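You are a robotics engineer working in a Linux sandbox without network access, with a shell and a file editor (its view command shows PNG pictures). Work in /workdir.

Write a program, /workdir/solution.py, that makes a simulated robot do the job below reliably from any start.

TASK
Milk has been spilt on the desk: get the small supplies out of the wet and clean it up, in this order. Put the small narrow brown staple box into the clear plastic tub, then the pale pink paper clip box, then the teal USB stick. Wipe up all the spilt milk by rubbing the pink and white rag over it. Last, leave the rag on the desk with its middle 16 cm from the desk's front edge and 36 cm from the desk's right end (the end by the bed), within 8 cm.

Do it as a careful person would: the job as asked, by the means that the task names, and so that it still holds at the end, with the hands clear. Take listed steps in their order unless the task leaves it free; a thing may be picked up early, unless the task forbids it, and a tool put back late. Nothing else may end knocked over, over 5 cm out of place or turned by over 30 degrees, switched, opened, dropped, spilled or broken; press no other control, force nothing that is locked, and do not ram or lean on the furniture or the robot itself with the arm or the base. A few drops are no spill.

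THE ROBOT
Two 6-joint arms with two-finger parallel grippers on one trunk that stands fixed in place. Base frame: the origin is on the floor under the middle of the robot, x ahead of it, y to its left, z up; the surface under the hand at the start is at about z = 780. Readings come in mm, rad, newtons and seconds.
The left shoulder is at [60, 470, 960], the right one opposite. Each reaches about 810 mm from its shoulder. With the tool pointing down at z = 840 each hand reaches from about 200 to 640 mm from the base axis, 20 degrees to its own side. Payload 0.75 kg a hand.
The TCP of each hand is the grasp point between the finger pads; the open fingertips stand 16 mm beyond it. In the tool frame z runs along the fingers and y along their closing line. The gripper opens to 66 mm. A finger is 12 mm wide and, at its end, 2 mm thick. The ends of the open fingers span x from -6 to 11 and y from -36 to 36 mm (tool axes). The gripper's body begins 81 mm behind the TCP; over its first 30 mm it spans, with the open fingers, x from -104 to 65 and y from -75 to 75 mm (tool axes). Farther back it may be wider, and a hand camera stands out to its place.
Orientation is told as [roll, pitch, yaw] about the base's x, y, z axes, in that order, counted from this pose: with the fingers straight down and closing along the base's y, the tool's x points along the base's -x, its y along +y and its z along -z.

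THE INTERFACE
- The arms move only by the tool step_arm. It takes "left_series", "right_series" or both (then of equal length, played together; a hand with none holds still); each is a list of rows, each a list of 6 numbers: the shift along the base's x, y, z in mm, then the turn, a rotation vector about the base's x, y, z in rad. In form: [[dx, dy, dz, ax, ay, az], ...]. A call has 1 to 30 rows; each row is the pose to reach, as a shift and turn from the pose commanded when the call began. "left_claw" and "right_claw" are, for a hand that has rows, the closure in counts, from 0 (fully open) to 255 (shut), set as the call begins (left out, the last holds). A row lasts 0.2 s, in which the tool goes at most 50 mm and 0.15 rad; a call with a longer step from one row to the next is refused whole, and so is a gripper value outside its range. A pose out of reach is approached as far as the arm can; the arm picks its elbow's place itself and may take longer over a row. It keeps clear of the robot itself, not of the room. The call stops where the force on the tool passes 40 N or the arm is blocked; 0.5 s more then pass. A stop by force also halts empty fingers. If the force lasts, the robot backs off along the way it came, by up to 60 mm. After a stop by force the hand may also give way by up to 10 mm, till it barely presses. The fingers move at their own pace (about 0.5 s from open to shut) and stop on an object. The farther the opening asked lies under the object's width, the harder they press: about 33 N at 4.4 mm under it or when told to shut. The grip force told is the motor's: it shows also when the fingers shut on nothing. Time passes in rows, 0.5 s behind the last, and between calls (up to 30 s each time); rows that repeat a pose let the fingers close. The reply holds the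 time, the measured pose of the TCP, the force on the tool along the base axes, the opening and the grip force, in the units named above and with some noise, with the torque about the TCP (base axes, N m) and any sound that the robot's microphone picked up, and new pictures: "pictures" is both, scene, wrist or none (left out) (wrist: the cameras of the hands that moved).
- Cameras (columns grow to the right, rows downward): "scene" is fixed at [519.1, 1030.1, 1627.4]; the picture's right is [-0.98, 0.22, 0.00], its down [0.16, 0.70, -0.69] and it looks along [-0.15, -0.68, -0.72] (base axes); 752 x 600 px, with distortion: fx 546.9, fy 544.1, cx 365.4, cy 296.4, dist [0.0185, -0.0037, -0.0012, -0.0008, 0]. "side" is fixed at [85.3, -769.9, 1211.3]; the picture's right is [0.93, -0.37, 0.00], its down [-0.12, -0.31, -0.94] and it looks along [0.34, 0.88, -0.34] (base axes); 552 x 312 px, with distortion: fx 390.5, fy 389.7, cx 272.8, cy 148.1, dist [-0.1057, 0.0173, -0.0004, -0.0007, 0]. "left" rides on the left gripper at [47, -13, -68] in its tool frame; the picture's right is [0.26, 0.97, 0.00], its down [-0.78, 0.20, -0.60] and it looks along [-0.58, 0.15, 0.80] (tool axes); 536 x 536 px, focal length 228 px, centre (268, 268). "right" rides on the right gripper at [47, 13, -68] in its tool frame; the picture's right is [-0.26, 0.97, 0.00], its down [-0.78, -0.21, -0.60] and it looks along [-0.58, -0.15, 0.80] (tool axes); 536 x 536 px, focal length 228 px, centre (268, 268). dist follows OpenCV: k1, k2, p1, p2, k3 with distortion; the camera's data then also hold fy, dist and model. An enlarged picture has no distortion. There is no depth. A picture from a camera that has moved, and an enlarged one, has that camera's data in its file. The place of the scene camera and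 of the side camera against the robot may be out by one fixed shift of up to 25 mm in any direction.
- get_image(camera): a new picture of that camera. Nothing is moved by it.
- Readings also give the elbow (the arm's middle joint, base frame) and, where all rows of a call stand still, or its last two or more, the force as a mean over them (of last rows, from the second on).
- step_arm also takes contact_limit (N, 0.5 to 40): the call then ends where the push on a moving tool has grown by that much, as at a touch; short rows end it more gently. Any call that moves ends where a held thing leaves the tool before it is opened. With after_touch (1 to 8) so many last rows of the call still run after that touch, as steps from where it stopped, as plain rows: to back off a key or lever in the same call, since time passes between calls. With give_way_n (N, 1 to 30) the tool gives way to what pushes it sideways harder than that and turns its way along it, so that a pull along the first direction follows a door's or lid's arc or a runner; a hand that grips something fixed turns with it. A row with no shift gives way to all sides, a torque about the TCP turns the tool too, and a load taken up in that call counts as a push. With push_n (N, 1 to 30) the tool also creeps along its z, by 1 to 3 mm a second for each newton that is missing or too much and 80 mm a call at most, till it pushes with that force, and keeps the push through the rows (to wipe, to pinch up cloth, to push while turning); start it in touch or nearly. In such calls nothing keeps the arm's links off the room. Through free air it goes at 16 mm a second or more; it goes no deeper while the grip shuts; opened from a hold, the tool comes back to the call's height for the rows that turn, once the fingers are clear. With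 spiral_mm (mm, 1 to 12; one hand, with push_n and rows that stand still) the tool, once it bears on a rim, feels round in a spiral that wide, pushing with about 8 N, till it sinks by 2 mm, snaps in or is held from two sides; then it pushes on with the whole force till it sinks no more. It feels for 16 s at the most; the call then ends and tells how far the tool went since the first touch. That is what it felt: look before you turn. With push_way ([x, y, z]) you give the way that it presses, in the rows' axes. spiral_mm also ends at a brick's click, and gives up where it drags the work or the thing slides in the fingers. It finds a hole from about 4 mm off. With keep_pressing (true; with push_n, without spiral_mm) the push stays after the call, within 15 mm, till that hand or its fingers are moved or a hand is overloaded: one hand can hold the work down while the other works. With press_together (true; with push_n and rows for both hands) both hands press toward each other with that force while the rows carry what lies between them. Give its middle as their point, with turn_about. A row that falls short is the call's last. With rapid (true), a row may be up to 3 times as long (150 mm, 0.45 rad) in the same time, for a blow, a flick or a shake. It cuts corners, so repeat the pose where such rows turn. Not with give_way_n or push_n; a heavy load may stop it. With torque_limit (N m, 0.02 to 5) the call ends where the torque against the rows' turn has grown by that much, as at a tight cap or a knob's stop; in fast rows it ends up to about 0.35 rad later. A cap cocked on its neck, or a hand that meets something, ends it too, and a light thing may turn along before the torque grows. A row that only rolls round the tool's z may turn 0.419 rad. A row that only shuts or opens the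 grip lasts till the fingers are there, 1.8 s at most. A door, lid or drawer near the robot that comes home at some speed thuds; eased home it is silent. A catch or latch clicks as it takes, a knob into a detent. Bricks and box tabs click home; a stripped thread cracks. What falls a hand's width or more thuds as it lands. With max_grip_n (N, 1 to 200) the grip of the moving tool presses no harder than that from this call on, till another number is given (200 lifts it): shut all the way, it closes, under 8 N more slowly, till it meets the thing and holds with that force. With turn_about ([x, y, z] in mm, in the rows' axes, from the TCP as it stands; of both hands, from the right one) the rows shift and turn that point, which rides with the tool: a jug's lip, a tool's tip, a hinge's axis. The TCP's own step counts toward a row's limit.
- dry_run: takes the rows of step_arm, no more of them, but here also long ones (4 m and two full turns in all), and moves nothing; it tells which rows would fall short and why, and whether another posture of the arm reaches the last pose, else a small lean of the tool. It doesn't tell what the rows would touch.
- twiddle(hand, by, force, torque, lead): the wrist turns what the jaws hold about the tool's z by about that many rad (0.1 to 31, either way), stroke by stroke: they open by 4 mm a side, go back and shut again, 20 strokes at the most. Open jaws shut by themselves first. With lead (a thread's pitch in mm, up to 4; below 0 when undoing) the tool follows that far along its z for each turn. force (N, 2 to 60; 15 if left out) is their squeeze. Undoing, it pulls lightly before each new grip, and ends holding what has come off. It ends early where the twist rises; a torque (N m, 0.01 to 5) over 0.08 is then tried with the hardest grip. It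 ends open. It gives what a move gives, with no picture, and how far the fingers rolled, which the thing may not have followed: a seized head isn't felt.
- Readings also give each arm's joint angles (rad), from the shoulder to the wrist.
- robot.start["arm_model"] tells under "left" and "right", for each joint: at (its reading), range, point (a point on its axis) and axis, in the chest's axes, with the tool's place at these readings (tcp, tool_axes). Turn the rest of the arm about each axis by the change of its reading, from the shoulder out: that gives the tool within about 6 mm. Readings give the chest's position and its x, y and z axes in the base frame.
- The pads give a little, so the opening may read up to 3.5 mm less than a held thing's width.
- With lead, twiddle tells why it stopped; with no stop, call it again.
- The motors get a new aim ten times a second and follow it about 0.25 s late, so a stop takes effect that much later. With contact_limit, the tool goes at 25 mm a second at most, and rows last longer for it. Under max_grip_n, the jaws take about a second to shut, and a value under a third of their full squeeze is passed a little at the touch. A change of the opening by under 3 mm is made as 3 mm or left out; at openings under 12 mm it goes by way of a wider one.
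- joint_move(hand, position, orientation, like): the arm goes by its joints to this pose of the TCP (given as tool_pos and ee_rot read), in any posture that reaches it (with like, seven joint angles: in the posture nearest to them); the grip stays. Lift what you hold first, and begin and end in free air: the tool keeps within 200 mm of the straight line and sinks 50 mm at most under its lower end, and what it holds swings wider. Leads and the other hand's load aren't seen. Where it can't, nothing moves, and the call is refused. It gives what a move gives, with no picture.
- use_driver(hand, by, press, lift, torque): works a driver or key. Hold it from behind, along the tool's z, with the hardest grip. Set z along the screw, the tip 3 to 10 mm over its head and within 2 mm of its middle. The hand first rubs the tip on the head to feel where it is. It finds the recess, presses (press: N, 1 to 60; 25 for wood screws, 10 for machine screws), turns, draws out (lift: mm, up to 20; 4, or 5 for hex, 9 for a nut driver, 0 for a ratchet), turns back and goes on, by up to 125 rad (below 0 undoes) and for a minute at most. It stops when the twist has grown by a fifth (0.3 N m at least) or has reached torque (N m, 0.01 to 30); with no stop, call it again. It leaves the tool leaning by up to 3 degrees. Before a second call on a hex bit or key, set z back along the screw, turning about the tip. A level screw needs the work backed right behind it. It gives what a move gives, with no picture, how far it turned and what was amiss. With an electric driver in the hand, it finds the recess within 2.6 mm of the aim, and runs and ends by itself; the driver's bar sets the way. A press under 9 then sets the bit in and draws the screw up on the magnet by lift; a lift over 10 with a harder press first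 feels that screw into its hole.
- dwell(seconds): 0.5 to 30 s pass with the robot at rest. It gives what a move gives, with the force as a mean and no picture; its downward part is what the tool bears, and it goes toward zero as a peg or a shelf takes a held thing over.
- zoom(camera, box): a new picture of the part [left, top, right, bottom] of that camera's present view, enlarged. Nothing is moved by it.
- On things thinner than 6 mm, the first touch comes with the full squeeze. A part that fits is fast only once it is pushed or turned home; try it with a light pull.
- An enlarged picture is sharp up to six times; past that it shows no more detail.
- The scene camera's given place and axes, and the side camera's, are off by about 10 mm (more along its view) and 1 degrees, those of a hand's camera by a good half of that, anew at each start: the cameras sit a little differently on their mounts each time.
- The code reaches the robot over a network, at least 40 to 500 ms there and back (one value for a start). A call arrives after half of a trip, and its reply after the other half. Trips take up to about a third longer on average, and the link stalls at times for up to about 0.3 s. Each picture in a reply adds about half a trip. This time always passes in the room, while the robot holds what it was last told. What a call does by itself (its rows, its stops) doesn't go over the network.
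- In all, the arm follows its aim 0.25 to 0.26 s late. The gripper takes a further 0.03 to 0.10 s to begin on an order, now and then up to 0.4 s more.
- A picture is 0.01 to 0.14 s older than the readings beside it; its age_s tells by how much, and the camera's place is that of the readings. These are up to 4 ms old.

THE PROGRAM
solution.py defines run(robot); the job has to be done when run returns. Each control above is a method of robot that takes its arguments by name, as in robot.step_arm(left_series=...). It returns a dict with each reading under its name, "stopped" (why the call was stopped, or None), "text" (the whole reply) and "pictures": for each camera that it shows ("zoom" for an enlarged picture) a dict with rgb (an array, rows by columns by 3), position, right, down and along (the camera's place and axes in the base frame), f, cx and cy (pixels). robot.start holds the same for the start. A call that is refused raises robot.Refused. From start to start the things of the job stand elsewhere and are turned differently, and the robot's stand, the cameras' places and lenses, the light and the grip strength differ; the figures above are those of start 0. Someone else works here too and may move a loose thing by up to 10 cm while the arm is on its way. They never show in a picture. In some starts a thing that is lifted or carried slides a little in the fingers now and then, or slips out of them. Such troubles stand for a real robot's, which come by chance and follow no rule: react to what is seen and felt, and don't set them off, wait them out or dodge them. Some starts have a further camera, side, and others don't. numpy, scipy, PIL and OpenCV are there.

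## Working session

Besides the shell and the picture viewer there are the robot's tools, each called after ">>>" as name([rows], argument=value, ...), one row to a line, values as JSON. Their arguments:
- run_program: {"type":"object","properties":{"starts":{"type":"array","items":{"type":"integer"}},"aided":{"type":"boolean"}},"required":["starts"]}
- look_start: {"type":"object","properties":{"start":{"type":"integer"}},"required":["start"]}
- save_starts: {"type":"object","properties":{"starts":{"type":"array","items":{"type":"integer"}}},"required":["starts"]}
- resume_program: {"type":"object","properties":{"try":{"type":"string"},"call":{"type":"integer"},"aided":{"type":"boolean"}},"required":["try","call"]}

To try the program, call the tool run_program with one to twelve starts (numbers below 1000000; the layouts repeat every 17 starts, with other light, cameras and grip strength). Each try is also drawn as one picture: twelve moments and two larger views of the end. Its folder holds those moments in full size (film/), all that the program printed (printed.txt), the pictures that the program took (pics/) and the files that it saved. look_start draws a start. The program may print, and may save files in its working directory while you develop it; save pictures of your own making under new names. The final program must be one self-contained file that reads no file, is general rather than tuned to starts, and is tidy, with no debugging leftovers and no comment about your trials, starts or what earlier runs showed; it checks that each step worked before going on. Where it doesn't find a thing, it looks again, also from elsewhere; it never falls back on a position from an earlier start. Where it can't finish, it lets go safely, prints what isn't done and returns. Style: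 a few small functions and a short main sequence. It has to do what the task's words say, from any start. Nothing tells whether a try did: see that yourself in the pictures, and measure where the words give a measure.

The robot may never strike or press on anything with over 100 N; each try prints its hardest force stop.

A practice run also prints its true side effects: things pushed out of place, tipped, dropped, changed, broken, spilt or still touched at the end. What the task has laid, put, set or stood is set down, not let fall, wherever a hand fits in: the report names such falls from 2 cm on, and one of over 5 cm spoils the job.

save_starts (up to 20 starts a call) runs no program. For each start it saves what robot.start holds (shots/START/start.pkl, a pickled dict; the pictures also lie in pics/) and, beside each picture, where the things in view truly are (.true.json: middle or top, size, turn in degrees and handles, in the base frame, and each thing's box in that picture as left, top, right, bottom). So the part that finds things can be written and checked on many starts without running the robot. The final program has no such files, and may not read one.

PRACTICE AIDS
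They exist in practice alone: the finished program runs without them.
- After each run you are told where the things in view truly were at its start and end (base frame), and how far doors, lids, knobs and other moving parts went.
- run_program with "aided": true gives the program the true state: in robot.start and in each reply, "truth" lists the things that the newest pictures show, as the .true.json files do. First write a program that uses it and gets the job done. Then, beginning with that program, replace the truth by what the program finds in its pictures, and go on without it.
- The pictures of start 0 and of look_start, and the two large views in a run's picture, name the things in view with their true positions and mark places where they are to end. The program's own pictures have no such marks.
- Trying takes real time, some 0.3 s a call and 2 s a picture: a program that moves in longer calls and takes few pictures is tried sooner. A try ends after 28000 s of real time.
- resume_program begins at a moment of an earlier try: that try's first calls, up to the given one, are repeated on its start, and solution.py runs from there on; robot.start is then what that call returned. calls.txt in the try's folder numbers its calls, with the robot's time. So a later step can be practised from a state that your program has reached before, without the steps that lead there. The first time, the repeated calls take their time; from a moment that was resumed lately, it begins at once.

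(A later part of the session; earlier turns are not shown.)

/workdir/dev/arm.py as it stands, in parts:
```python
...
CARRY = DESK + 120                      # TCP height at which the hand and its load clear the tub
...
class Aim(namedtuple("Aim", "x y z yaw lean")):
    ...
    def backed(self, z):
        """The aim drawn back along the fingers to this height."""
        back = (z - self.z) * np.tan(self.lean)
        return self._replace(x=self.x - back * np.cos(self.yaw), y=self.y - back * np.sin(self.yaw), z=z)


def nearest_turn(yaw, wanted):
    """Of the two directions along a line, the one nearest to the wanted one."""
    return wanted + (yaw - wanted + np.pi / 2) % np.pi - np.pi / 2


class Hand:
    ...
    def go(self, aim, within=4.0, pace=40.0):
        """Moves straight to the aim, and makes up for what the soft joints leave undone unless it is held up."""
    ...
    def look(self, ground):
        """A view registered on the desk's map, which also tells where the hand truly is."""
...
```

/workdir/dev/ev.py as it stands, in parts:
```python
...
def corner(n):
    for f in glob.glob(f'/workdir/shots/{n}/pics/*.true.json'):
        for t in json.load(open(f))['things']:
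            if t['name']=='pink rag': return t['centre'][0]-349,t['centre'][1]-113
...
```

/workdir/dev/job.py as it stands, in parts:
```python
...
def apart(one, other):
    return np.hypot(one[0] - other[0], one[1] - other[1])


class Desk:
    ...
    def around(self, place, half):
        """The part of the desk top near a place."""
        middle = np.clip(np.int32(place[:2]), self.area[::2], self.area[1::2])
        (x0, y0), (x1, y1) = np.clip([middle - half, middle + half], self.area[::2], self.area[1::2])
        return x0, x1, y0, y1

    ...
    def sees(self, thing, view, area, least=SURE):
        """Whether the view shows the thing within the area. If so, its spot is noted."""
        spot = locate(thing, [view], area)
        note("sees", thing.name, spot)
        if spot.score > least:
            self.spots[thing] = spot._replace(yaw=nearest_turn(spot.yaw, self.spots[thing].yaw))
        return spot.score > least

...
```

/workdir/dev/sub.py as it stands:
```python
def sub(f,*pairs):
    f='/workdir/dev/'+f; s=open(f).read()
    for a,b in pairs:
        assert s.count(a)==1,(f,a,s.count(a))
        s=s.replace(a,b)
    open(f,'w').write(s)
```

```bash
cd /workdir; sed -n 420,960p solution.py
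```

```text
    if not thing.sizes:
        return rag_spot(views, area) if thing is RAG else milk_spot(views, area)
    return max((best_spot(views, thing, size, area) for size in thing.sizes), key=lambda spot: spot.score)


def desk_corner(views):
    """x of the desk's front edge and y of its right end: where all views begin to show the cloth's colours."""
    def rise(profile):
        return np.convolve(profile, np.r_[[1] * 25, [-1] * 25], "valid").argmax() + 25

    top = evidence(views, cloth, 0, AREA) ** 4
    front = rise(top[:200, 250:650].mean(axis=1))
    return np.array([AREA[0] + front, AREA[2] + rise(top[front + 20:front + 220, :300].mean(axis=0))])


# ---------------------------------------------------------------- the arms

REACH = 582.0                           # greatest distance of the wrist from the shoulder that is used
WRIST = 200.0                           # from the wrist to the TCP
CARRY = DESK + 120                      # TCP height at which the hand and its load clear the tub
TOUCH = DESK + 16                       # TCP height with the fingertips on the desk
HELD_UP = 14.0                          # upward force, in newtons, that is more than the joints' friction
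PRESS = {"push_n": 5, "push_way": [0, 0, -1]}


class Slipped(Exception):
    """What the hand held has left it."""


class Aim(namedtuple("Aim", "x y z yaw lean")):
    """A tool pose: the fingers lean forward along yaw, and close across it."""

    def pose(self):
        return pose_of(Rotation.from_euler("yz", [-self.lean, self.yaw]).as_matrix() @ DOWN, self[:3])

    def backed(self, z):
        """The aim drawn back along the fingers to this height."""
        back = (z - self.z) * np.tan(self.lean)
        return self._replace(x=self.x - back * np.cos(self.yaw), y=self.y - back * np.sin(self.yaw), z=z)


def nearest_turn(yaw, wanted):
    """Of the two directions along a line, the one nearest to the wanted one."""
    return wanted + (yaw - wanted + np.pi / 2) % np.pi - np.pi / 2


class Hand:
    """An arm with its camera. Its pose is the one that is read, corrected by what the camera last saw."""

    def __init__(self, robot, side):
        self.robot, self.side, self.reply = robot, side, robot.start
        self.shoulder = np.add(robot.start["chest position"], robot.start["arm_model"][side]["point"][1])
        self.error = np.zeros(6)
        self.aim = Aim(*self.pose[:3, 3], 0.0, 0.0)
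        self.given_mount = self.mount = np.linalg.inv(self.pose) @ camera_pose(robot.start["pictures"][side])
        self.beige = None
        self.held = 0.0                 # width of what the fingers hold

    @property
    def pose(self):
        axes = Rotation.from_euler("xyz", self.reply[self.side + "_ee_rot"]).as_matrix() @ DOWN
        return moved(pose_of(axes, self.reply[self.side + "_tool_pos"]), self.error)

    @property
    def width(self):
        return self.reply[self.side + "_width"]

    def bearing(self, place):
        return np.arctan2(place[1] - self.shoulder[1], place[0] - self.shoulder[0])

    def wrist(self, aim):
        """Where the wrist is for this aim, from the shoulder."""
        return (aim.pose() @ (0, 0, -WRIST, 1))[:3] - self.shoulder

    def reaches(self, aim):
        return np.linalg.norm(self.wrist(aim)) <= REACH

    def drawn_in(self, aim):
        """The aim, brought toward the shoulder as far as the arm's reach needs."""
        wrist = self.wrist(aim)
        x, y = aim[:2] - wrist[:2] * max(0, 1 - np.sqrt(REACH ** 2 - wrist[2] ** 2) / np.linalg.norm(wrist[:2]))
        return aim._replace(x=x, y=y)

    def least_lean(self, x, y, z, yaw, leans=range(0, 41, 5)):
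        """The most upright aim that the arm reaches, and can come down to; None if there is none."""
        aims = (Aim(x, y, z, yaw, np.radians(lean)) for lean in leans)
        return next((aim for aim in aims if self.reaches(aim) and self.reaches(aim.backed(CARRY))), None)

    def play(self, rows, claw=None, **options):
        if claw is not None:
            options[self.side + "_claw"] = int(np.clip(255 * (1 - claw / OPEN), 0, 255))
        self.reply = self.robot.step_arm(**{self.side + "_series": np.asarray(rows, float).tolist()}, **options)
        if self.held and (self.width < self.held / 3 or "left the tool" in (self.reply["stopped"] or "")):
            self.held = 0.0
            raise Slipped

    def go(self, aim, within=4.0, pace=40.0):
        """Moves straight to the aim, and makes up for what the soft joints leave undone unless it is held up."""
        if abs(aim.yaw - self.aim.yaw) > 2.5:
            self.go(Aim(*np.mean([aim, self.aim], axis=0)), 30)
        self.aim = aim
        for _ in range(4):
            step = step_between(self.pose, aim.pose())
            shift, turn = np.linalg.norm(step[:3]), np.linalg.norm(step[3:])
            if shift < within and turn < within / 100:
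                break
            self.play(np.linspace(0, step, min(int(max(shift / pace, turn / 0.14)), 29) + 2)[1:])
            if self.reply["stopped"] or self.reply[self.side + "_force"][2] > HELD_UP:
                break

    def rise(self, z=CARRY):
        if self.pose[2, 3] < z - 10:
            self.go(self.drawn_in(self.aim._replace(z=z)), 10)

    def travel(self, aim, within=8.0):
        """Moves to the aim over whatever stands on the desk."""
        self.rise()
        self.go(self.drawn_in(aim._replace(z=max(aim.z, CARRY))), within)
        self.go(aim, within)

    def slide(self, place):
        """Slides to the place, pushing lightly on the desk."""
        step = np.r_[place - self.pose[:2, 3], 0, 0, 0, 0]
        self.aim = self.aim._replace(x=place[0], y=place[1])
        self.play(np.linspace(0, step, int(np.linalg.norm(step) / 22) + 2)[1:], **PRESS)

    def sink(self):
        """Creeps down till the tool bears lightly on something. The first stroke may only take up slack."""
        for stroke in range(10):
            z = self.pose[2, 3]
            self.play(np.zeros((12, 6)), **PRESS)
            if stroke and z - self.pose[2, 3] < 5:
                break

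    def touch(self):
        """Feels down for the surface, then takes the push off it."""
        self.sink()
        self.play([[0, 0, 10, 0, 0, 0]])

    def open(self, width=OPEN):
        self.held = 0.0
        self.play(np.zeros((2, 6)), width)

    def shut(self, force, least, **options):
        """Closes the fingers. True if they hold something of at least this width."""
        self.play(np.zeros((4, 6)), 0, max_grip_n=force, **options)
        self.held = self.width if self.width > least else 0.0
        return self.held > 0

    def picture(self):
        return self.robot.get_image(camera=self.side)["pictures"][self.side]

    def read_with(self, picture):
        """The tool's pose as it was read when the picture was taken."""
        return camera_pose(picture) @ np.linalg.inv(self.given_mount)

    def view(self, picture):
        view = View(picture, moved(self.read_with(picture), self.error) @ self.mount)
        view.free &= ~hidden_by_hand(picture, self.mount, self.width)
        return view

    def look(self, ground):
        """A view registered on the desk's map, which also tells where the hand truly is."""
        picture = self.picture()
        view = self.view(picture)
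        if register([view], [ground], 40):
            self.error = step_between(self.read_with(picture), view.pose @ np.linalg.inv(self.mount))
        view.tones = tones_of(view, self.beige)
        return view

    def vantage(self, place, distance, yaw=None):
        """An aim from which the camera sees the place from this distance, clear of the fingers."""
        yaw = self.bearing(place) if yaw is None else nearest_turn(yaw, self.bearing(place))
        for lean in np.radians(range(0, 46, 5)):
            offset = Aim(0, 0, 0, yaw, lean).pose()[:3, :3] @ (self.mount[:3, 3] + (0, 0, distance))
            aim = Aim(*(np.r_[place, DESK] - offset), yaw, lean)
            if self.reaches(aim):
                break
        return self.drawn_in(aim)


# ---------------------------------------------------------------- what is known of the desk

LOOKOUTS = {"left": ((300, 130, 1070), (440, 170, 1050), (430, 370, 1070), (300, 380, 1070)),
            "right": ((300, -130, 1070), (440, -130, 1050), (500, -330, 1050), (300, -350, 1070))}
SURE = 0.42                             # least score at which a thing counts as seen
ATTEMPTS = 12


class Stuck(Exception):
    """The job can't go on."""


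def heading(yaw):
    return np.array([np.cos(yaw), np.sin(yaw)])


def apart(one, other):
    return np.hypot(one[0] - other[0], one[1] - other[1])


class Desk:
    """The two hands, the desk's map, and the spots where the things were last seen."""

    def __init__(self, robot):
        self.left, self.right = self.hands = Hand(robot, "left"), Hand(robot, "right")
        self.views, self.spots, self.in_tub = [], {}, {}
        self.map = self.corner = self.area = None

    def survey(self):
        """Fits the hands' cameras, and maps the desk from their first views."""
        own = {}
        for hand in self.hands:
            pictures = []
            for place in LOOKOUTS[hand.side]:
                hand.go(Aim(*place, 0, 0), 25)
                pictures.append(hand.picture())
            hand.mount = fit_mount([hand.robot.start["pictures"][hand.side], *pictures], hand.given_mount)
            own[hand] = [hand.view(picture) for picture in pictures]
            self.views += own[hand]
        register(self.views)
        for hand, views in own.items():
            hand.beige = beige_of(views)
            for view in views:
                view.tones = tones_of(view, hand.beige)
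        self.map = desk_map(self.views)
        self.corner = desk_corner(self.views)
        self.area = (self.corner[0] - 10, self.corner[0] + 450, self.corner[1], AREA[3])
        self.spots = {thing: locate(thing, self.views, self.area) for thing in (STAPLES, CLIPS, STICK, TUB, RAG, MILK)}

    def around(self, place, half):
        """The part of the desk top near a place."""
        middle = np.clip(np.int32(place[:2]), self.area[::2], self.area[1::2])
        (x0, y0), (x1, y1) = np.clip([middle - half, middle + half], self.area[::2], self.area[1::2])
        return x0, x1, y0, y1

    def make_way(self, hand):
        """Parks the other hand, unless it holds something."""
        other = self.right if hand is self.left else self.left
        if not other.held:
            other.travel(Aim(*LOOKOUTS[other.side][-1], 0, 0), 40)

    def look_at(self, place, distance=360, yaw=None, hand=None):
        hand = hand or min(self.hands, key=lambda hand: apart(place, hand.shoulder))
        self.make_way(hand)
        hand.travel(hand.vantage(place, distance, yaw), 20)
        return hand.look(self.map)

    def sees(self, thing, view, area, least=SURE):
        """Whether the view shows the thing within the area. If so, its spot is noted."""
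        spot = locate(thing, [view], area)
        if spot.score > least:
            self.spots[thing] = spot._replace(yaw=nearest_turn(spot.yaw, self.spots[thing].yaw))
        return spot.score > least

    def expect(self, thing, place):
        self.spots[thing] = self.spots[thing]._replace(place=np.array(place[:2]))

    def search(self, thing):
        """Looks where the thing was, then over the whole desk from near to far. Gives the place looked at last."""
        last = self.spots[thing].place
        others = [self.corner + (x, y) for x in (80, 200, 320) for y in range(130, 1000, 200)]
        for place in (last, *sorted(others, key=lambda other: apart(other, last))):
            if self.sees(thing, self.look_at(place), self.around(place, 190)):
                return place
        raise Stuck(f"the {thing.name} isn't to be seen")

    def find(self, thing):
        """Searches till the thing is seen from right above."""
        for _ in range(3):
            if apart(self.search(thing), self.spots[thing].place) < 40:
                break
        return self.spots[thing]

    def known(self, thing):
        """The spot where the thing was last seen; it is searched for if it hasn't been seen clearly."""
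        return self.spots[thing] if self.spots[thing].score > SURE else self.find(thing)

    def over_tub(self):
        """A view from right above the tub, which is followed if it has moved."""
        for _ in range(3):
            tub = self.spots[TUB]
            view = self.look_at(tub.place, 330, tub.yaw + np.pi / 2, self.left)
            if not self.sees(TUB, view, self.around(tub.place, 220)):
                self.search(TUB)
            elif apart(tub.place, self.spots[TUB].place) < 20:
                break
        return view

    def look_into_tub(self, *expected):
        """Notes where along the tub its contents lie, with brightness judged against the tub's own floor."""
        view, tub = self.over_tub(), self.spots[TUB]
        floor = np.percentile(view.plan(area=self.around(tub.place, 45), image=view.tones.light)[0], 40)
        view.tones = view.tones._replace(light=0.45 * (view.tones.light / floor) ** 2)
        for thing in (*self.in_tub, *expected):
            spot = locate(thing, [view], self.around(tub.place, 110))
            offset = np.array([heading(tub.yaw), heading(tub.yaw + np.pi / 2)]) @ (spot.place - tub.place)
            if spot.score > SURE and np.all(abs(offset) < np.array(tub.size[:2]) / 2):
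                self.in_tub[thing] = offset[0], abs(heading(spot.yaw - tub.yaw)) @ spot.size[:2] / 2

    def free_slot(self, width):
        """The first place along the tub with room for this width and the fingers, else the roomiest."""
        slots = np.arange(width / 2 - 50, 59 - width / 2)
        room = np.full(len(slots), 13.0)
        for middle, half in self.in_tub.values():
            room = np.minimum(room, abs(slots - middle) - half - width / 2)
        return self.spots[TUB].place + slots[room.argmax()] * heading(self.spots[TUB].yaw)


# ---------------------------------------------------------------- the supplies

UPRIGHT = (0, 5, 10, 15)                # leans, in degrees, at which the hand fits into the tub


def plan_grasp(desk, spot):
    """A hand, its aim, and whether that grasp serves for the tub or only to bring the thing closer."""
    z = TOUCH + (9 if spot.size[2] > 12 else 4)
    for hand, leans in ((desk.left, UPRIGHT), (desk.right, (20, 25, 30)),
                        (desk.left, (20, 25, 30, 35, 40, 45)), (desk.right, (35, 40, 45))):
        aim = hand.least_lean(*spot.place, z, nearest_turn(spot.yaw, hand.bearing(spot.place)), leans)
        if aim:
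            return hand, aim, leans is UPRIGHT
    raise Stuck("it lies out of reach")


def pick_up(desk, thing, hand, aim):
    """Comes down on the thing in steps, looking before each, and lifts it. False if it has moved or isn't held."""
    desk.make_way(hand)
    hand.travel(aim.backed(CARRY))
    for z in (DESK + 80, DESK + 52, aim.z):
        seen = desk.sees(thing, hand.look(desk.map), desk.around(aim, 90), 0.3)
        spot = desk.spots[thing]
        if not seen or apart(spot.place, aim) > 15:
            return False
        aim = aim._replace(x=spot.place[0], y=spot.place[1], yaw=nearest_turn(spot.yaw, aim.yaw))
        if z > aim.z:
            hand.go(aim.backed(z))
    hand.open(spot.size[1] + 24)
    hand.go(aim, 6, 12)
    if thing is STICK:
        hand.touch()
    if hand.pose[2, 3] > aim.z + 9 or not hand.shut(12, 8):
        return False
    hand.go(aim.backed(CARRY), 10, 25)
    return True


def set_down(hand, aim, above=35):
    """Lowers what the hand holds till it stands, and lets go. False if it stops too far above the aim."""
    hand.go(aim._replace(z=aim.z + 68))
    hand.touch()
    if hand.pose[2, 3] > aim.z + above:
        return False
    hand.open(hand.width + 7)
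    return True


def bring_closer(desk, thing, hand):
    """Sets the thing down where the left hand can take it upright, as far as may be from all else."""
    bare = grown(grown(evidence(desk.views, cloth, 0, desk.area) > 0.5, 2), -2)
    room = cv2.distanceTransform(np.uint8(bare), cv2.DIST_L2, 3)[::10, ::10]
    for place in (np.argwhere(room > 0) * 10 + desk.area[::2])[np.argsort(-room[room > 0])]:
        aim = Aim(*place, CARRY, hand.bearing(place), hand.aim.lean)
        upright = Aim(aim.x + 15, aim.y - 15, CARRY, 0, 0)
        if aim.y < desk.left.shoulder[1] and hand.reaches(aim) and desk.left.reaches(upright):
            break
    hand.travel(aim)
    if not set_down(hand, aim._replace(z=TOUCH + 7)):
        raise Stuck("there is no room to set it down")
    desk.expect(thing, place)


def put_in_tub(desk, thing):
    """Carries the thing over a free slot, sees that the tub is still there, and sets it down."""
    hand = desk.left
    for strict in (True, True, False, False):
        tub, place = desk.spots[TUB], desk.free_slot(hand.held)
        aim = Aim(*place, TOUCH + 10, nearest_turn(tub.yaw + np.pi / 2, hand.bearing(place)), hand.aim.lean)
        hand.travel(aim._replace(z=CARRY))
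        seen = locate(TUB, [hand.look(desk.map)], desk.around(tub.place, 220))
        there = seen.score > 0.15 and apart(seen.place, tub.place) < 25
        if (there or not strict) and set_down(hand, aim, 14 if strict else 35):
            desk.expect(thing, place)
            return
        desk.look_into_tub()
    raise Stuck("the way into the tub is blocked")


def stow(desk, thing):
    """Gets the thing into the tub, taking it anew wherever it has been moved or has slipped to."""
    for _ in range(ATTEMPTS):
        hand, aim, direct = plan_grasp(desk, desk.known(thing))
        try:
            if pick_up(desk, thing, hand, aim):
                put_in_tub(desk, thing) if direct else bring_closer(desk, thing, hand)
        except Slipped:
            desk.expect(thing, hand.pose[:3, 3])
        hand.rise()
        hand.open()
        if apart(desk.spots[thing].place, desk.spots[TUB].place) < 160:
            desk.look_into_tub(thing)
        if thing in desk.in_tub:
            return
        desk.find(thing)
    raise Stuck("it doesn't stay in the hand")


# ---------------------------------------------------------------- the rag

HANG = DESK + 175                       # TCP height at which the rag hangs clear of the desk
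RAG_GOAL = (160, 360)                   # from the desk's front edge and from its right end
PASSES = 5


def pinch(desk, hand, place):
    """Comes down on the rag, looking that it still lies there, and pinches it. False if the fingers stay empty."""
    aim = hand.least_lean(*place, TOUCH + 20, hand.bearing(place))
    if aim is None:
        raise Stuck("the rag lies out of reach")
    desk.make_way(hand)
    hand.travel(aim.backed(CARRY))
    for z in (DESK + 65, aim.z):
        under = evidence([hand.look(desk.map)], RAG.colour, 15, desk.around(aim, 30)).mean()
        if under < 0.55:
            return False
        hand.go(aim.backed(z), 6)
    hand.sink()
    return hand.shut(200, 0.8, **PRESS)


def with_rag(desk, work, *arguments):
    """Does the work with the rag in the right hand, taking it up anew whenever it isn't held."""
    hand = desk.right
    for attempt in range(ATTEMPTS):
        try:
            if hand.held or pinch(desk, hand, desk.find(RAG).place + (attempt > 2) * 15 * heading(2.4 * attempt)):
                hand.rise(HANG)
                return work(desk, *arguments)
        except Slipped:
            desk.expect(RAG, hand.pose[:3, 3])
        hand.open()
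        hand.rise(HANG)
    raise Stuck("the rag doesn't stay in the hand")


def lower_rag(desk, place, farthest):
    """Brings the rag down on the place, with a lean that also reaches the farthest one."""
    hand = desk.right
    aim = hand.least_lean(*farthest, TOUCH, hand.bearing(place))
    if aim is None:
        raise Stuck("the place for the rag is out of reach")
    aim = aim._replace(x=place[0], y=place[1], z=TOUCH + 15)
    desk.make_way(hand)
    hand.travel(aim._replace(z=HANG), 15)
    hand.go(aim, 8, 25)
    hand.sink()


def rub(desk, milk, yaw, widen):
    """Rubs to and fro along yaw over the milk's spot, then holds the rag aside. Gives a view of the spot."""
    hand, radius = desk.right, max(milk.size) / 2
    lines = np.linspace(-radius - widen, radius + widen, int((radius + widen) / 9) + 2)
    ends = [milk.place + (-1) ** k * (radius + 30) * heading(yaw) + line * heading(yaw + np.pi / 2)
            for k, line in enumerate(lines)]
    lower_rag(desk, ends[0], max(ends, key=lambda end: apart(end, hand.shoulder)))
    for end in ends[1:]:
        hand.slide(end)
    hand.rise(HANG)
    hand.travel(Aim(milk.place[0], desk.corner[1] + 80, HANG, 0, 0), 20)
    return desk.look_at(milk.place, 400, hand=desk.left)


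def changed(before, after):
    """Over how many square millimetres the hue differs between two plans."""
    change = after - before
    return np.sum(abs(blur(np.nan_to_num(change - np.nanmedian(change)), 3)) > 0.04)


def wipe(desk):
    """Rubs crosswise by turns, till no milk is seen and a pass no longer takes a film off the cloth."""
    milk, before = desk.known(MILK), None
    area = desk.around(milk.place, 100)
    for turn in range(PASSES):
        view = with_rag(desk, rub, milk, turn * np.pi / 2, 15 * min(turn, 1))
        wet = locate(MILK, [view], area).score > 0
        after = evidence([view], lambda tones: tones.red + tones.yellow, 0, area, unseen=np.nan)
        if turn and not wet and changed(before, after) < 300:
            return
        before = after
    if wet:
        raise Stuck("milk is left")


def lay_rag(desk, place):
    lower_rag(desk, place, place)
    desk.right.open()
    desk.right.rise(HANG)
    desk.expect(RAG, place)


def leave_rag(desk):
    goal = desk.corner + RAG_GOAL
    for _ in range(4):
        with_rag(desk, lay_rag, goal)
        if apart(desk.find(RAG).place, goal) < 50:
            return
    raise Stuck("it comes to lie beside its place")


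# ---------------------------------------------------------------- the job

def let_go(hand):
    """Lowers what the hand holds onto whatever is under it, and lifts the hand clear."""
    with suppress(Slipped):
        if hand.held:
            hand.touch()
            hand.open(hand.width + 12)
    hand.rise(HANG)


STEPS = (("look over the desk", Desk.survey),
         ("put the staple box into the tub", lambda desk: stow(desk, STAPLES)),
         ("put the paper clip box into the tub", lambda desk: stow(desk, CLIPS)),
         ("put the USB stick into the tub", lambda desk: stow(desk, STICK)),
         ("wipe up the milk", wipe),
         ("leave the rag in its place", leave_rag))


def run(robot):
    desk = Desk(robot)
    for done, (name, step) in enumerate(STEPS):
        try:
            step(desk)
        except (Stuck, robot.Refused) as trouble:
            print(f"Could not {name}: {trouble}. Not done:", "; ".join(rest for rest, _ in STEPS[done:]))
            break
    for hand in desk.hands:
        let_go(hand)
```

```bash
cd /workdir; cat dev/evarea.py; cat dev/judge.py; ps aux | grep evarea | head; nproc
```

```text
from cliptones2 import *
from multiprocessing import Pool
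N={CLIPS:'paper clip box',STICK:'usb stick',TUB:'clear tub',RAG:'pink rag',MILK:None}
def one(f):
    s=int(f.split('start')[1][:-4]); T=TR[s%17]; V=views(f); off=np.array(T['pink rag']['centre'][:2])-(569,-267)
    c=desk_corner(V); r={}
    for m in (10,35):
        for th,n in N.items():
            p=T[n]['centre'] if n else off+(425,-160)
            sp=locate(th,V,(c[0]-m,c[0]+450,c[1],640)); r[th.name,m]=(sp.score,apart(sp.place,p))
        for th in (CLIPS,STICK,TUB,STAPLES):   # the best false find along the edge, in single views
            p=T[N.get(th,'staple box')]['centre']; worst=0
            for v in (V[0],V[4]):
                sp=locate(th,[v],(c[0]-m,c[0]+60,-300,400))
                if apart(sp.place,p)>(130 if th is TUB else 45): worst=max(worst,sp.score)
            r['false '+th.name,m]=(worst,0)
    return s,r
if __name__=='__main__':
    cv2.setNumThreads(1)
    with Pool(2) as p: R=dict(p.map(one,sorted(glob.glob('/tmp/surv_*'))))
    for k in sorted(next(iter(R.values()))):
        a=np.array([r[k] for r in R.values()]); print('%-30s score min %.2f med %.2f max %.2f | off max %.0f'%(k,a[:,0].min(),np.median(a[:,0]),a[:,0].max(),a[:,1].max()))
"""From a try's saved pictures alone: the milk's place before, after the first pass and after the last."""
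import sys,glob,json,os
sys.path.insert(0,'/workdir/dev')
from replay import *
def load(f):
    p=json.load(open(f[:-4]+'.json')); p['rgb']=cv2.imread(f)[...,::-1]
    return View(p,camera_pose(p))
ims=[];lab=[]
for d in sorted(sum((glob.glob(f'/workdir/runs/{a}*') for a in sys.argv[1:]),[])):
    F=sorted(glob.glob(d+'/pics/*_left.png')); R=sorted(glob.glob(d+'/pics/*_right.png'))
    V=[load(f) for f in F]; last=V[-1] if apart(V[-1].pose[:3,3],V[-2].pose[:3,3])<25 else V[-2]
    looks=[v for v in V[6:] if apart(v.pose[:3,3],last.pose[:3,3])<25 and abs(v.pose[2,3]-last.pose[2,3])<25]
    S=[load(f) for f in R[:5]][-4:]; register(S); b=beige_of(S)
    for v in S: v.tones=tones_of(v,b)
    m=milk_spot(S,(230,600,-330,20)).place; m=np.int32(m); a=(m[0]-130,m[0]+130,m[1]-130,m[1]+130)
    ground=desk_map(S); out=[]
    for v in looks:
        register([v],[ground],70); f,ok=v.plan(0,a,1.0,blur(v.rgb,1.2))
        x,y=np.mgrid[-130:130,-130:130]; r=np.hypot(x,y)
        red=f[...,0]; dark=grown(ok&(red<0.55*np.percentile(red[ok],90)),-3); hue=np.log(f[...,2]+4)-np.log(red+4)
        beige=grown(grown(ok&~dark&(hue>-0.8)&(red>0.75*np.percentile(red[ok],90)),-2),22); film=np.zeros_like(hue)
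        for kind in (dark&beige&(y>20),dark&~(beige&(y>20))):
            if (kind&(r>85)).any(): film[kind]=hue[kind]-np.median(hue[kind&(r>85)])
        film=blur(film,3)/(blur(np.float32(dark),3)+1e-3)*dark
        out.append('%.0f%%'%(100*np.mean(film[dark&(r<70)]>0.08)))
        if os.environ.get('FILM'): ims.append(np.dstack([grey(0.5+3*film)]*3)); lab.append('')
    print(os.path.basename(d),'film on dark cloth after each pass:',' '.join(out))
    ims+=[(S[1].plan(0,a)[0][...,::-1]).clip(0,255).astype(np.uint8),(f[...,::-1]*1.1).clip(0,255).astype(np.uint8)]; lab+=[d.split('start')[1]+' before','after']
sheet(ims,'/workdir/view/a.png',8,(190,190),lab)
agent     8946  0.0  0.0   4320  2652 ?        S    13:23   0:00 grep evarea
2
```

```bash
cd /workdir; sleep 45; cat /tmp/bash_jobs.1000/ac6b93f82712/rc /tmp/bash_jobs.1000/ac6b93f82712/stdout; python3 dev/judge.py 027_start{140003,231457,342810,564771,675014}
```

```text
0
('USB stick', 10)              score min 0.77 med 0.82 max 0.85 | off max 14
('USB stick', 35)              score min 0.77 med 0.82 max 0.85 | off max 14
('false USB stick', 10)        score min 0.00 med 0.00 max 0.00 | off max 0
('false USB stick', 35)        score min 0.00 med 0.00 max 0.00 | off max 0
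('false paper clip box', 10)   score min 0.00 med 0.05 max 0.15 | off max 0
('false paper clip box', 35)   score min 0.00 med 0.05 max 0.15 | off max 0
('false staple box', 10)       score min 0.00 med 0.07 max 0.25 | off max 0
('false staple box', 35)       score min 0.01 med 0.07 max 0.25 | off max 0
('false tub', 10)              score min 0.00 med 0.11 max 0.20 | off max 0
('false tub', 35)              score min 0.00 med 0.11 max 0.20 | off max 0
('milk', 10)                   score min 1.00 med 1.00 max 1.00 | off max 36
('milk', 35)                   score min 1.00 med 1.00 max 1.00 | off max 36
('paper clip box', 10)         score min 0.48 med 0.70 max 0.84 | off max 10
('paper clip box', 35)         score min 0.48 med 0.71 max 0.84 | off max 10
('rag', 10)                    score min 1.00 med 1.00 max 1.00 | off max 14
('rag', 35)                    score min 1.00 med 1.00 max 1.00 | off max 14
('tub', 10)                    score min 0.48 med 0.70 max 0.83 | off max 12
('tub', 35)                    score min 0.48 med 0.70 max 0.83 | off max 12
027_start140003 film on dark cloth after each pass: 8% 1% 2% 1%
027_start231457 film on dark cloth after each pass: 51% 1% 3%
027_start342810 film on dark cloth after each pass: 63% 2% 2%
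027_start564771 film on dark cloth after each pass: 20% 0% 0%
027_start675014 film on dark cloth after each pass: 67% 2% 3%
```

View /workdir/view/a.png

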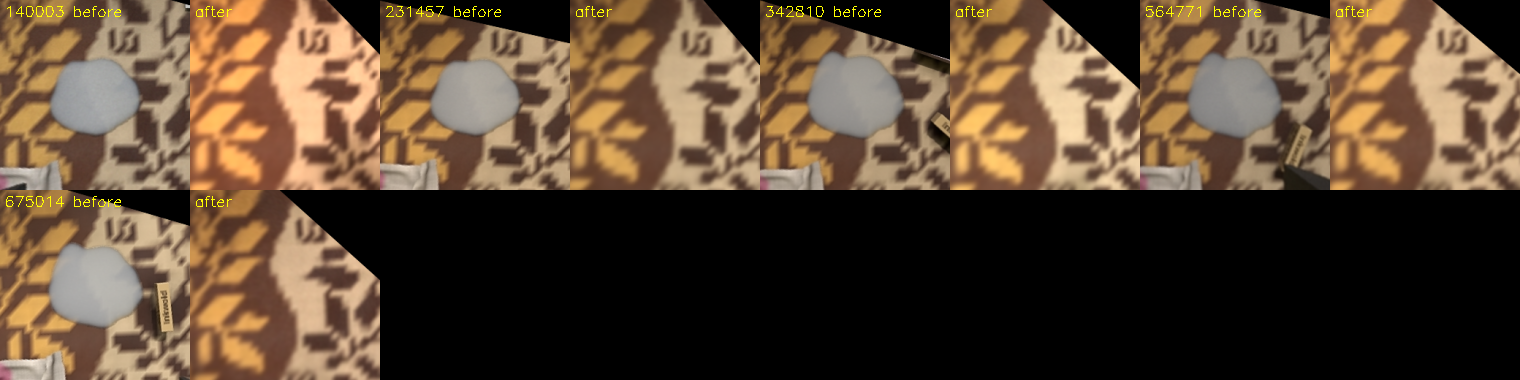

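```bash
cd /workdir; cat dev/sub.py dev/build.py dev/n.sh dev/calls.py; grep -n "def pick_up" -A32 dev/job.py; grep -n "self.area" dev/job.py; grep -n "^HELD_UP\|^REACH\|^CARRY" dev/arm.py
```

```text
def sub(f,*pairs):
    f='/workdir/dev/'+f; s=open(f).read()
    for a,b in pairs:
        assert s.count(a)==1,(f,a,s.count(a))
        s=s.replace(a,b)
    open(f,'w').write(s)
import re,sys
parts=['geo','det','det2','arm','job']
src='\n\n\n'.join(re.sub(r'^from (geo|det|det2|arm) import \*\n','',open(f'/workdir/dev/{p}.py').read(),flags=re.M).strip() for p in parts)+'\n'
src=open('/workdir/dev/head.txt').read()+src
if sys.argv[1]=='final': src=re.sub(r'^ *note\(.*\n','',src,flags=re.M)
else: src+='\nMODE=%r\nHELP=%r\n'%(sys.argv[1],len(sys.argv)>2)+open('/workdir/dev/wrap.py').read()
open('/workdir/solution.py','w').write(src)
#!/bin/bash
# notes of a run, shortened
grep -v "^#[0-9]* spots" /workdir/runs/$1/notes.txt | sed 's/(160, 110, 60)//g; s/(62, 15, 26)//; s/(58, 40, 22)//; s/(40, 18, 8)//; s/paper clip box/clips/; s/staple box/staples/; s/USB stick/usb/' | cut -c1-${2:-120}
import pickle,sys,numpy as np
d=sys.argv[1]; a,b=int(sys.argv[2]),int(sys.argv[3])
L=pickle.load(open(d+'/log.pkl','rb'))
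for i,(n,k,o) in enumerate(L):
    if not a<=i<=b: continue
    if n!='step_arm':
        print(i,n,k,[(t['name'][:5],t['centre']) for t in o.get('truth',[]) if t['name'] in('staple box','paper clip box','usb stick','clear tub','pink rag')] if len(sys.argv)>4 else ''); continue
    h='left' if 'left_series' in k else 'right'; r=np.array(k[h+'_series'])
    print(i,h[0],len(r),r[-1,:3].round().astype(int),np.degrees(r[-1,3:]).round().astype(int),{x.replace(h+'_',''):y for x,y in k.items() if 'series' not in x and x!='push_way'} or '','->',o[h+'_tool_pos'],'w',o[h+'_width'],o[h+'_finger_force'],'F',np.round(o[h+'_force']).astype(int),o['time_s'],(o['stopped'] or '')[:60],[x for x in o['text'].split('\n') if 'sound' in x or 'short' in x or 'hear' in x] or '')
150:def pick_up(desk, thing, hand, aim):
151-    """Comes down on the thing in steps, looking before each, and lifts it. False if it has moved or isn't held."""
152-    desk.make_way(hand)
153-    hand.travel(aim.backed(CARRY))
154-    for z in (DESK + 80, DESK + 52, aim.z):
155-        seen = desk.sees(thing, hand.look(desk.map), desk.around(aim, 90), 0.3)
156-        spot = desk.spots[thing]
157-        if not seen or apart(spot.place, aim) > 15:
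158-            return False
159-        aim = aim._replace(x=spot.place[0], y=spot.place[1], yaw=nearest_turn(spot.yaw, aim.yaw))
160-        if z > aim.z:
161-            hand.go(aim.backed(z))
162-    hand.open(spot.size[1] + 24)
163-    hand.go(aim, 6, 12)
164-    if thing is STICK:
165-        hand.touch()
166-    note("down", hand.pose[:3, 3], aim)
167-    if hand.pose[2, 3] > aim.z + 9 or not hand.shut(12, 8):
168-        return False
169-    hand.go(aim.backed(CARRY), 10, 25)
170-    return True
171-
172-
173-def set_down(hand, aim, above=35):
174-    """Lowers what the hand holds till it stands, and lets go. False if it stops too far above the aim."""
175-    hand.go(aim._replace(z=aim.z + 68))
176-    hand.touch()
177-    note("set", hand.width, hand.pose[:3, 3], aim)
178-    if hand.pose[2, 3] > aim.z + above:
179-        return False
180-    hand.open(hand.width + 7)
181-    return True
182-
29:        self.map = self.corner = self.area = None
49:        self.area = (self.corner[0] - 10, self.corner[0] + 450, self.corner[1], AREA[3])
50:        self.spots = {thing: locate(thing, self.views, self.area) for thing in (STAPLES, CLIPS, STICK, TUB, RAG, MILK)}
55:        middle = np.clip(np.int32(place[:2]), self.area[::2], self.area[1::2])
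56:        (x0, y0), (x1, y1) = np.clip([middle - half, middle + half], self.area[::2], self.area[1::2])
5:REACH = 582.0                           # greatest distance of the wrist from the shoulder that is used
7:CARRY = DESK + 120                      # TCP height at which the hand and its load clear the tub
9:HELD_UP = 14.0                          # upward force, in newtons, that is more than the joints' friction
```

```bash
cd /workdir/dev; cp job.py job_v4.py; cp arm.py arm_v4.py; python3 - <<'E'
from sub import sub
sub('arm.py',('WRIST = 200.0 ','NEAREST = 245.0                         # least x at which the hand, turned any way, clears the robot\'s own stand\nWRIST = 200.0 '))
sub('job.py',
('(self.corner[0] - 10, self.corner[0] + 450','(self.corner[0] - 35, self.corner[0] + 450'),
('''        seen = desk.sees(thing, hand.look(desk.map), desk.around(aim, 90), 0.3)
        spot = desk.spots[thing]
        if not seen or apart(spot.place, aim) > 15:
            return False
        aim = aim._replace(x=spot.place[0], y=spot.place[1], yaw=nearest_turn(spot.yaw, aim.yaw))
''','''        was = desk.spots[thing].place
        seen = desk.sees(thing, hand.look(desk.map), desk.around(was, 90), 0.3)
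        spot = desk.spots[thing]
        if not seen or apart(spot.place, was) > 15:
            return False
        x, y = spot.place
        aim = aim._replace(x=np.clip(NEAREST, x, x + 7), y=y, yaw=nearest_turn(spot.yaw, aim.yaw))
'''),
('''    hand.go(aim.backed(CARRY), 10, 25)
    return True
''','''    lifted = aim.backed(CARRY)
    hand.go(lifted._replace(x=max(lifted.x, desk.corner[0] + 45)), 10, 25)     # not out over the desk's edge
    return True
'''))
E
cd ..; python3 dev/build.py supplies; sed -n 1,200p dev/wrap.py; ls runs | tail -15
```

```text
import pickle as _pk, traceback as _tb
_LOG=[]; _NOTES=[]
def note(*a):
    def f(x):
        if isinstance(x,tuple) and hasattr(x,'_fields'): return type(x).__name__[0]+'('+' '.join(f(np.degrees(v) if k in('yaw','lean') else v) for k,v in zip(x._fields,x))+')'
        if isinstance(x,np.ndarray): return '['+' '.join(f(float(v)) for v in x.ravel())+']'
        if isinstance(x,(float,np.floating)): return '%.2f'%x if abs(x)<1 else '%.1f'%x
        return str(x)
    _NOTES.append('#%d '%(len(_LOG)-1)+' '.join(f(x) for x in a))
class _Spy:
    def __init__(s,r): s._r=r; s.start=r.start; s.Refused=r.Refused; _LOG.append(('start',{},r.start))
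    def __getattr__(s,n):
        def call(**k):
            if MODE=='ragslip' and n=='step_arm' and 'right_series' in k:
                import inspect; st=[f.function for f in inspect.stack()]
                key='lift' if st[3:5]==['rise','with_rag'] else 'rub' if 'slide' in st else 'aside' if st[3:5]==['travel','rub'] else 'goal' if 'lay_rag' in st and 'travel' in st else None
                _COUNT[key]=_COUNT.get(key,0)+1
                if (key,_COUNT[key]) in (('lift',2),('rub',4),('aside',2),('goal',2)):
                    note('INJECT',key)
                    for c in (100,255): _LOG.append(('step_arm',dict(right_series=[[0]*6]*4,right_claw=c),s._r.step_arm(right_series=[[0]*6]*4,right_claw=c)))
            o=getattr(s._r,n)(**k); _LOG.append((n,k,o))
            if o.get('stopped'): note('STOPPED',o['stopped'])
            return o
        return call
_run=run
if MODE=='supplies': STEPS=STEPS[:4]
_COUNT={}
if MODE in('rag','ragslip'): STEPS=STEPS[:1]+STEPS[4:]
def run(robot):
    try: _run(_Spy(robot))
    except Exception: _NOTES.append(_tb.format_exc()); print(_NOTES[-1][-400:])
    open('notes.txt','w').write('\n'.join(_NOTES)+'\n'); _pk.dump(_LOG,open('log.pkl','wb'))

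_locate=locate
_NAMES={'staple box':'staple box','paper clip box':'paper clip box','USB stick':'usb stick','tub':'clear tub','rag':'pink rag'}
def locate(thing,views,area):
    spot=_locate(thing,views,area)
    t=next((t for t in _LOG[-1][2].get('truth',[]) if t['name']==_NAMES.get(thing.name)),None)
    if t and len(views)==1 and area[0]<t['centre'][0]<area[1] and area[2]<t['centre'][1]<area[3]:
        off=apart(spot.place,t['centre'])
        if thing is not TUB and (spot.score<SURE or off>12):
            note('MISS',thing.name,spot,t['centre'])
            if HELP and thing is STAPLES and t['centre'][2]<800:
                if off<6: return spot._replace(score=0.5)
                return Spot(np.array(t['centre'][:2]),np.radians(t['yaw']),thing.sizes[t['centre'][2]<790],0.5)
    return spot
026_start41004
026_start52310
026_start63625
026_start74932
026_start86240
026_start97549
027_start140003
027_start231457
027_start342810
027_start453227
027_start564771
027_start675014
028_start453227
029_start453227
030_start7
```

>>> run_program(starts=[453227], aided=true)

```text
start 453227: the program ran to its end; ended at 180 s after 105 calls; force stops 0; side effects: none; picture: runs/031_start453227/film.png
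truly, at the start (base frame, mm): staple box middle [403.0, 170.0, 793.0], turned 58.0 degrees; clear tub middle [359.0, 324.0, 810.0], turned 49.0 degrees; paper clip box middle [243.0, 169.0, 791.0], turned 140.0 degrees; usb stick middle [275.0, 49.0, 784.0], turned -90.0 degrees; pink rag middle [569.0, -217.0, 788.0], its own corners [[487.0, -151.0, 781.0], [535.0, -273.0, 781.0], [646.0, -292.0, 785.0], [647.0, -140.0, 781.0]], 46% lying open; front desk strip top [355.0, 335.0, 780.0], turned -90.0 degrees; lower blue folder cover middle [674.0, 38.0, 796.0], turned to -0.0 degrees (shut 0.0, open 178.0); lower blue folder middle [673.0, 37.0, 794.0], turned -86.0 degrees; upper blue folder cover middle [689.0, 45.0, 801.0], turned to -0.0 degrees (shut 0.0, open 178.0); upper blue folder middle [688.0, 44.0, 799.0], turned -86.0 degrees
truly, at the end (base frame, mm): staple box middle [372.0, 308.0, 797.0], turned -133.0 degrees; clear tub middle [344.0, 335.0, 810.0], turned 48.0 degrees; paper clip box middle [346.0, 335.0, 795.0], turned -41.0 degrees; usb stick middle [317.0, 367.0, 788.0], turned -30.0 degrees; pink rag middle [569.0, -217.0, 788.0], its own corners [[487.0, -151.0, 781.0], [535.0, -273.0, 781.0], [646.0, -292.0, 785.0], [647.0, -140.0, 781.0]], 46% lying open; front desk strip top [355.0, 335.0, 780.0], turned -90.0 degrees; near power lead middle [586.0, 354.0, 786.0]; crumpled plastic bag middle [596.0, 338.0, 784.0], its own corners [[509.0, 441.0, 787.0], [519.0, 252.0, 780.0], [680.0, 234.0, 781.0], [678.0, 434.0, 780.0]], 80% lying open; near lead plug middle [609.0, 333.0, 800.0], turned 35.0 degrees; near lead connector middle [654.0, 368.0, 789.0], turned -174.0 degrees; small bubble wrap scrap middle [665.0, 395.0, 798.0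], its own corners [[611.0, 410.0, 790.0], [646.0, 342.0, 809.0], [718.0, 381.0, 787.0], [681.0, 448.0, 783.0]], 95% lying open; near video lead plug middle [687.0, 281.0, 788.0], turned 172.0 degrees; large bubble wrap middle [683.0, 539.0, 805.0], its own corners [[530.0, 653.0, 842.0], [504.0, 473.0, 820.0], [831.0, 404.0, 830.0], [864.0, 622.0, 838.0]], 86% lying open; far video lead plug middle [715.0, 433.0, 787.0], turned -22.0 degrees; video lead middle [657.0, 154.0, 784.0]; far lead connector middle [699.0, 249.0, 789.0], turned 178.0 degrees
truly, parts that move: lower blue folder cover turns from 0 (shut) to 178 (open) degrees: -0 at the start, -0 to -0 on the way, -0 at the end; upper blue folder cover turns from 0 (shut) to 178 (open) degrees: -0 at the start, -0 to -0 on the way, -0 at the end; left key slides from 0 (shut) to 3 (open) mm: -0 at the start, -0 to -0 on the way, -0 at the end; right ctrl key slides from 0 (shut) to 3 (open) mm: -0 at the start, -0 to -0 on the way, -0 at the end; right key slides from 0 (shut) to 3 (open) mm: -0 at the start, -0 to -0 on the way, -0 at the end; number pad zero key slides from 0 (shut) to 3 (open) mm: -0 at the start, -0 to -0 on the way, -0 at the end; down key slides from 0 (shut) to 3 (open) mm: -0 at the start, -0 to -0 on the way, -0 at the end; number pad dot key slides from 0 (shut) to 3 (open) mm: -0 at the start, -0 to -0 on the way, -0 at the end
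```

```bash
cd /workdir; dev/n.sh 031_start453227 170; python3 dev/calls.py runs/031_start453227 38 75 t | cut -c1-230
```

```text
#19 sees staples S([401.0 170.0] 59.0  0.77)
#22 sees staples S([401.0 170.0] 59.0  0.79)
#24 sees staples S([401.0 170.0] 59.0  0.74)
#26 down [401.6 170.5 805.8] A(401.0 170.0 805.0 -121.0 0.00)
#32 tub S([355.5 322.5] 139.0  0.73) S([357.0 322.5] 139.0  0.39)
#39 set 14.3 [386.1 296.0 812.4] A(387.8 294.4 806.0 49.0 0.00)
#44 sees tub S([357.0 322.5] 139.0  0.70)
#44 in tub staples S([385.0 298.0] 229.0  0.81) [-37.2 0.12]
#47 sees clips S([241.5 168.0] 51.0  0.90)
#50 sees clips S([241.5 168.0] 51.0  0.80)
#52 sees clips S([241.5 168.0] 51.0  0.73)
#54 down [247.7 167.1 807.6] A(245.0 168.0 805.0 -129.0 0.00)
#60 tub S([357.0 322.5] 139.0  0.70) S([357.0 324.0] 140.0  0.33)
#67 set 39.4 [351.1 327.0 808.3] A(354.2 324.9 806.0 49.0 0.00)
#72 sees tub S([355.5 324.0] 139.0  0.67)
#72 in tub staples S([385.0 298.0] 229.0  0.80) [-39.3 0.27]
#72 in tub clips S([350.0 331.0] 48.0  0.84) [8.7 -1.7]
#75 sees usb S([274.5 54.0] 90.0  0.86)
#78 sees usb S([274.5 54.0] 90.0  0.86)
#80 sees usb S([274.5 54.0] 90.0  0.86)
#85 down [273.1 57.4 796.7] A(274.5 54.0 800.0 -90.0 0.00)
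#91 tub S([355.5 324.0] 139.0  0.67) S([358.5 327.5] 142.0  0.32)
#100 set 17.4 [313.6 358.7 801.2] A(318.0 356.6 806.0 49.0 0.00)
#105 sees tub S([340.5 333.5] 138.0  0.67)
#105 in tub staples S([370.0 307.0] 228.0  0.79) [-39.7 -0.05]
#105 in tub clips S([344.0 334.0] 49.0  0.86) [-2.3 -2.7]
#105 in tub usb S([311.0 362.5] 47.0  0.71) [41.3 -1.8]
38 l 12 [0 0 0] [0 0 0] {'push_n': 5} -> [391.4, 299.7, 812.4] w 14.3 10.2 F [ 0 -1  9] 68.8  
39 l 1 [ 0  0 10] [0 0 0]  -> [388.0, 301.3, 812.6] w 14.3 9.5 F [ 3 -2 -4] 69.6  
40 l 2 [0 0 0] [0 0 0] {'claw': 172} -> [386.9, 302.7, 812.8] w 21.3 0.1 F [ 1  0 -4] 70.8  
41 l 3 [ 3 -3 87] [-1 -1  0]  -> [389.0, 298.8, 892.7] w 21.3 0.1 F [-2  0 -9] 72.0  
42 l 2 [0 0 0] [0 0 0] {'claw': 0} -> [389.3, 298.6, 894.4] w 66.0 0.0 F [ 2  0 -7] 73.4  
43 l 5 [-11  71 154] [ 0 -1  0]  -> [383.3, 363.4, 1046.0] w 66.0 0.1 F [ 0  0 -8] 75.0  
44 get_image {'camera': 'left'} [('stapl', [387.0, 299.0, 797.0]), ('clear', [359.0, 324.0, 810.0]), ('paper', [243.0, 169.0, 791.0]), ('usb s', [275.0, 49.0, 784.0]), ('pink ', [569.0, -217.0, 788.0])]
45 l 12 [-71 -94 -71] [  0   0 -89]  -> [312.1, 275.2, 990.7] w 66.0 0.0 F [ 5 -2  6] 80.0  
46 l 12 [ -67 -104  -90] [ -2  -1 -89]  -> [243.1, 175.2, 898.3] w 66.0 0.0 F [-5  8  2] 83.0  
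47 get_image {'camera': 'left'} [('stapl', [387.0, 299.0, 797.0]), ('clear', [359.0, 324.0, 810.0]), ('paper', [243.0, 169.0, 791.0]), ('usb s', [275.0, 49.0, 784.0]), ('pink ', [569.0, -217.0, 788.0])]
48 l 1 [  0  -1 -39] [-2 -1  0]  -> [244.5, 171.2, 863.0] w 66.0 0.0 F [ 3 -2  6] 84.6  
49 l 1 [-1  3 -3] [1 0 0]  -> [243.5, 172.4, 860.7] w 66.0 0.0 F [ 2 -2  6] 85.3  
50 get_image {'camera': 'left'} [('stapl', [387.0, 299.0, 797.0]), ('clear', [359.0, 324.0, 810.0]), ('paper', [243.0, 169.0, 791.0]), ('usb s', [275.0, 49.0, 784.0]), ('pink ', [569.0, -217.0, 788.0])]
51 l 1 [  2   1 -28] [1 1 0]  -> [243.6, 173.7, 831.8] w 66.0 0.1 F [-1  2  4] 86.9  
52 get_image {'camera': 'left'} [('stapl', [387.0, 299.0, 797.0]), ('clear', [359.0, 324.0, 810.0]), ('paper', [243.0, 169.0, 791.0]), ('usb s', [275.0, 49.0, 784.0]), ('pink ', [569.0, -217.0, 788.0])]
53 l 2 [0 0 0] [0 0 0] {'claw': 7} -> [243.2, 173.9, 830.9] w 66.0 0.1 F [-2  2  3] 88.4  
54 l 3 [  1   0 -27] [-1 -1  0]  -> [246.4, 173.0, 806.9] w 66.0 0.0 F [ 3 -3  5] 89.6  
55 l 4 [0 0 0] [0 0 0] {'max_grip_n': 12, 'claw': 255} -> [245.2, 173.8, 804.5] w 39.4 10.2 F [-2  0  6] 93.0  
56 l 4 [26  0 95] [0 0 0]  -> [264.6, 175.8, 886.6] w 39.4 10.0 F [ -1   1 -10] 94.4  
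57 l 1 [ 6 -2 13] [-2 -1  0]  -> [272.7, 174.5, 898.8] w 39.4 9.8 F [ -2   0 -10] 95.2  
58 l 12 [39 78  0] [ 0 -1 89]  -> [315.1, 247.4, 904.0] w 39.4 9.9 F [ 7 -6 -5] 98.2  
59 l 12 [38 83 -5] [-3  0 90]  -> [352.9, 332.0, 900.4] w 39.4 10.3 F [13 -6 -1] 101.2  
60 get_image {'camera': 'left'} [('stapl', [387.0, 299.0, 797.0]), ('clear', [359.0, 324.0, 810.0]), ('paper', [355.0, 333.0, 887.0]), ('usb s', [275.0, 49.0, 784.0]), ('pink ', [569.0, -217.0, 788.0])]
61 l 1 [  2  -2 -26] [-2  0  0]  -> [356.4, 328.8, 883.3] w 39.4 9.6 F [ 2 -2  6] 103.1  
62 l 1 [-1  1 -9] [ 1  1 -1]  -> [355.0, 329.9, 874.1] w 39.4 10.0 F [ 1 -1  6] 103.8  
63 l 12 [0 0 0] [0 0 0] {'push_n': 5} -> [355.3, 330.5, 851.3] w 39.4 9.7 F [ 3 -3  6] 106.8  
64 l 12 [0 0 0] [0 0 0] {'push_n': 5} -> [355.4, 330.7, 827.3] w 39.4 9.7 F [ 3 -1  5] 109.8  
65 l 12 [0 0 0] [0 0 0] {'push_n': 5} -> [356.5, 330.2, 808.5] w 39.4 9.8 F [ 1 -1 13] 112.8  
66 l 12 [0 0 0] [0 0 0] {'push_n': 5} -> [356.5, 330.2, 808.4] w 39.4 10.1 F [ 3 -2 11] 115.8  
67 l 1 [ 0  0 10] [0 0 0]  -> [352.2, 331.9, 808.4] w 39.4 10.2 F [ 3 -2 -5] 116.6  
68 l 2 [0 0 0] [0 0 0] {'claw': 75} -> [351.2, 332.5, 808.8] w 46.4 0.0 F [-2 -1 -6] 117.8  
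69 l 3 [ 4 -3 91] [ 0 -1  0]  -> [355.3, 330.6, 893.9] w 46.4 0.1 F [-2  0 -9] 119.0  
70 l 2 [0 0 0] [0 0 0] {'claw': 0} -> [355.7, 330.6, 895.7] w 66.0 0.1 F [ 4 -2 -6] 120.2  
71 l 4 [ 24  39 152] [ 0 -1  0]  -> [382.7, 366.4, 1043.0] w 66.0 0.1 F [ 0 -1 -9] 121.5  
72 get_image {'camera': 'left'} [('stapl', [387.0, 299.0, 797.0]), ('clear', [359.0, 324.0, 810.0]), ('paper', [353.0, 331.0, 795.0]), ('usb s', [275.0, 49.0, 784.0]), ('pink ', [569.0, -217.0, 788.0])]
73 l 18 [-104 -309 -142] [   0    0 -140]  -> [278.2, 59.7, 912.6] w 66.0 0.1 F [-8 16 -2] 128.2  
74 l 1 [  0  -3 -11] [-3 -1 -1]  -> [278.6, 54.2, 899.0] w 66.0 0.0 F [  4 -10   4] 129.0  
75 get_image {'camera': 'left'} [('stapl', [387.0, 299.0, 797.0]), ('clear', [359.0, 324.0, 810.0]), ('paper', [353.0, 331.0, 795.0]), ('usb s', [275.0, 49.0, 784.0]), ('pink ', [569.0, -217.0, 788.0])]
```

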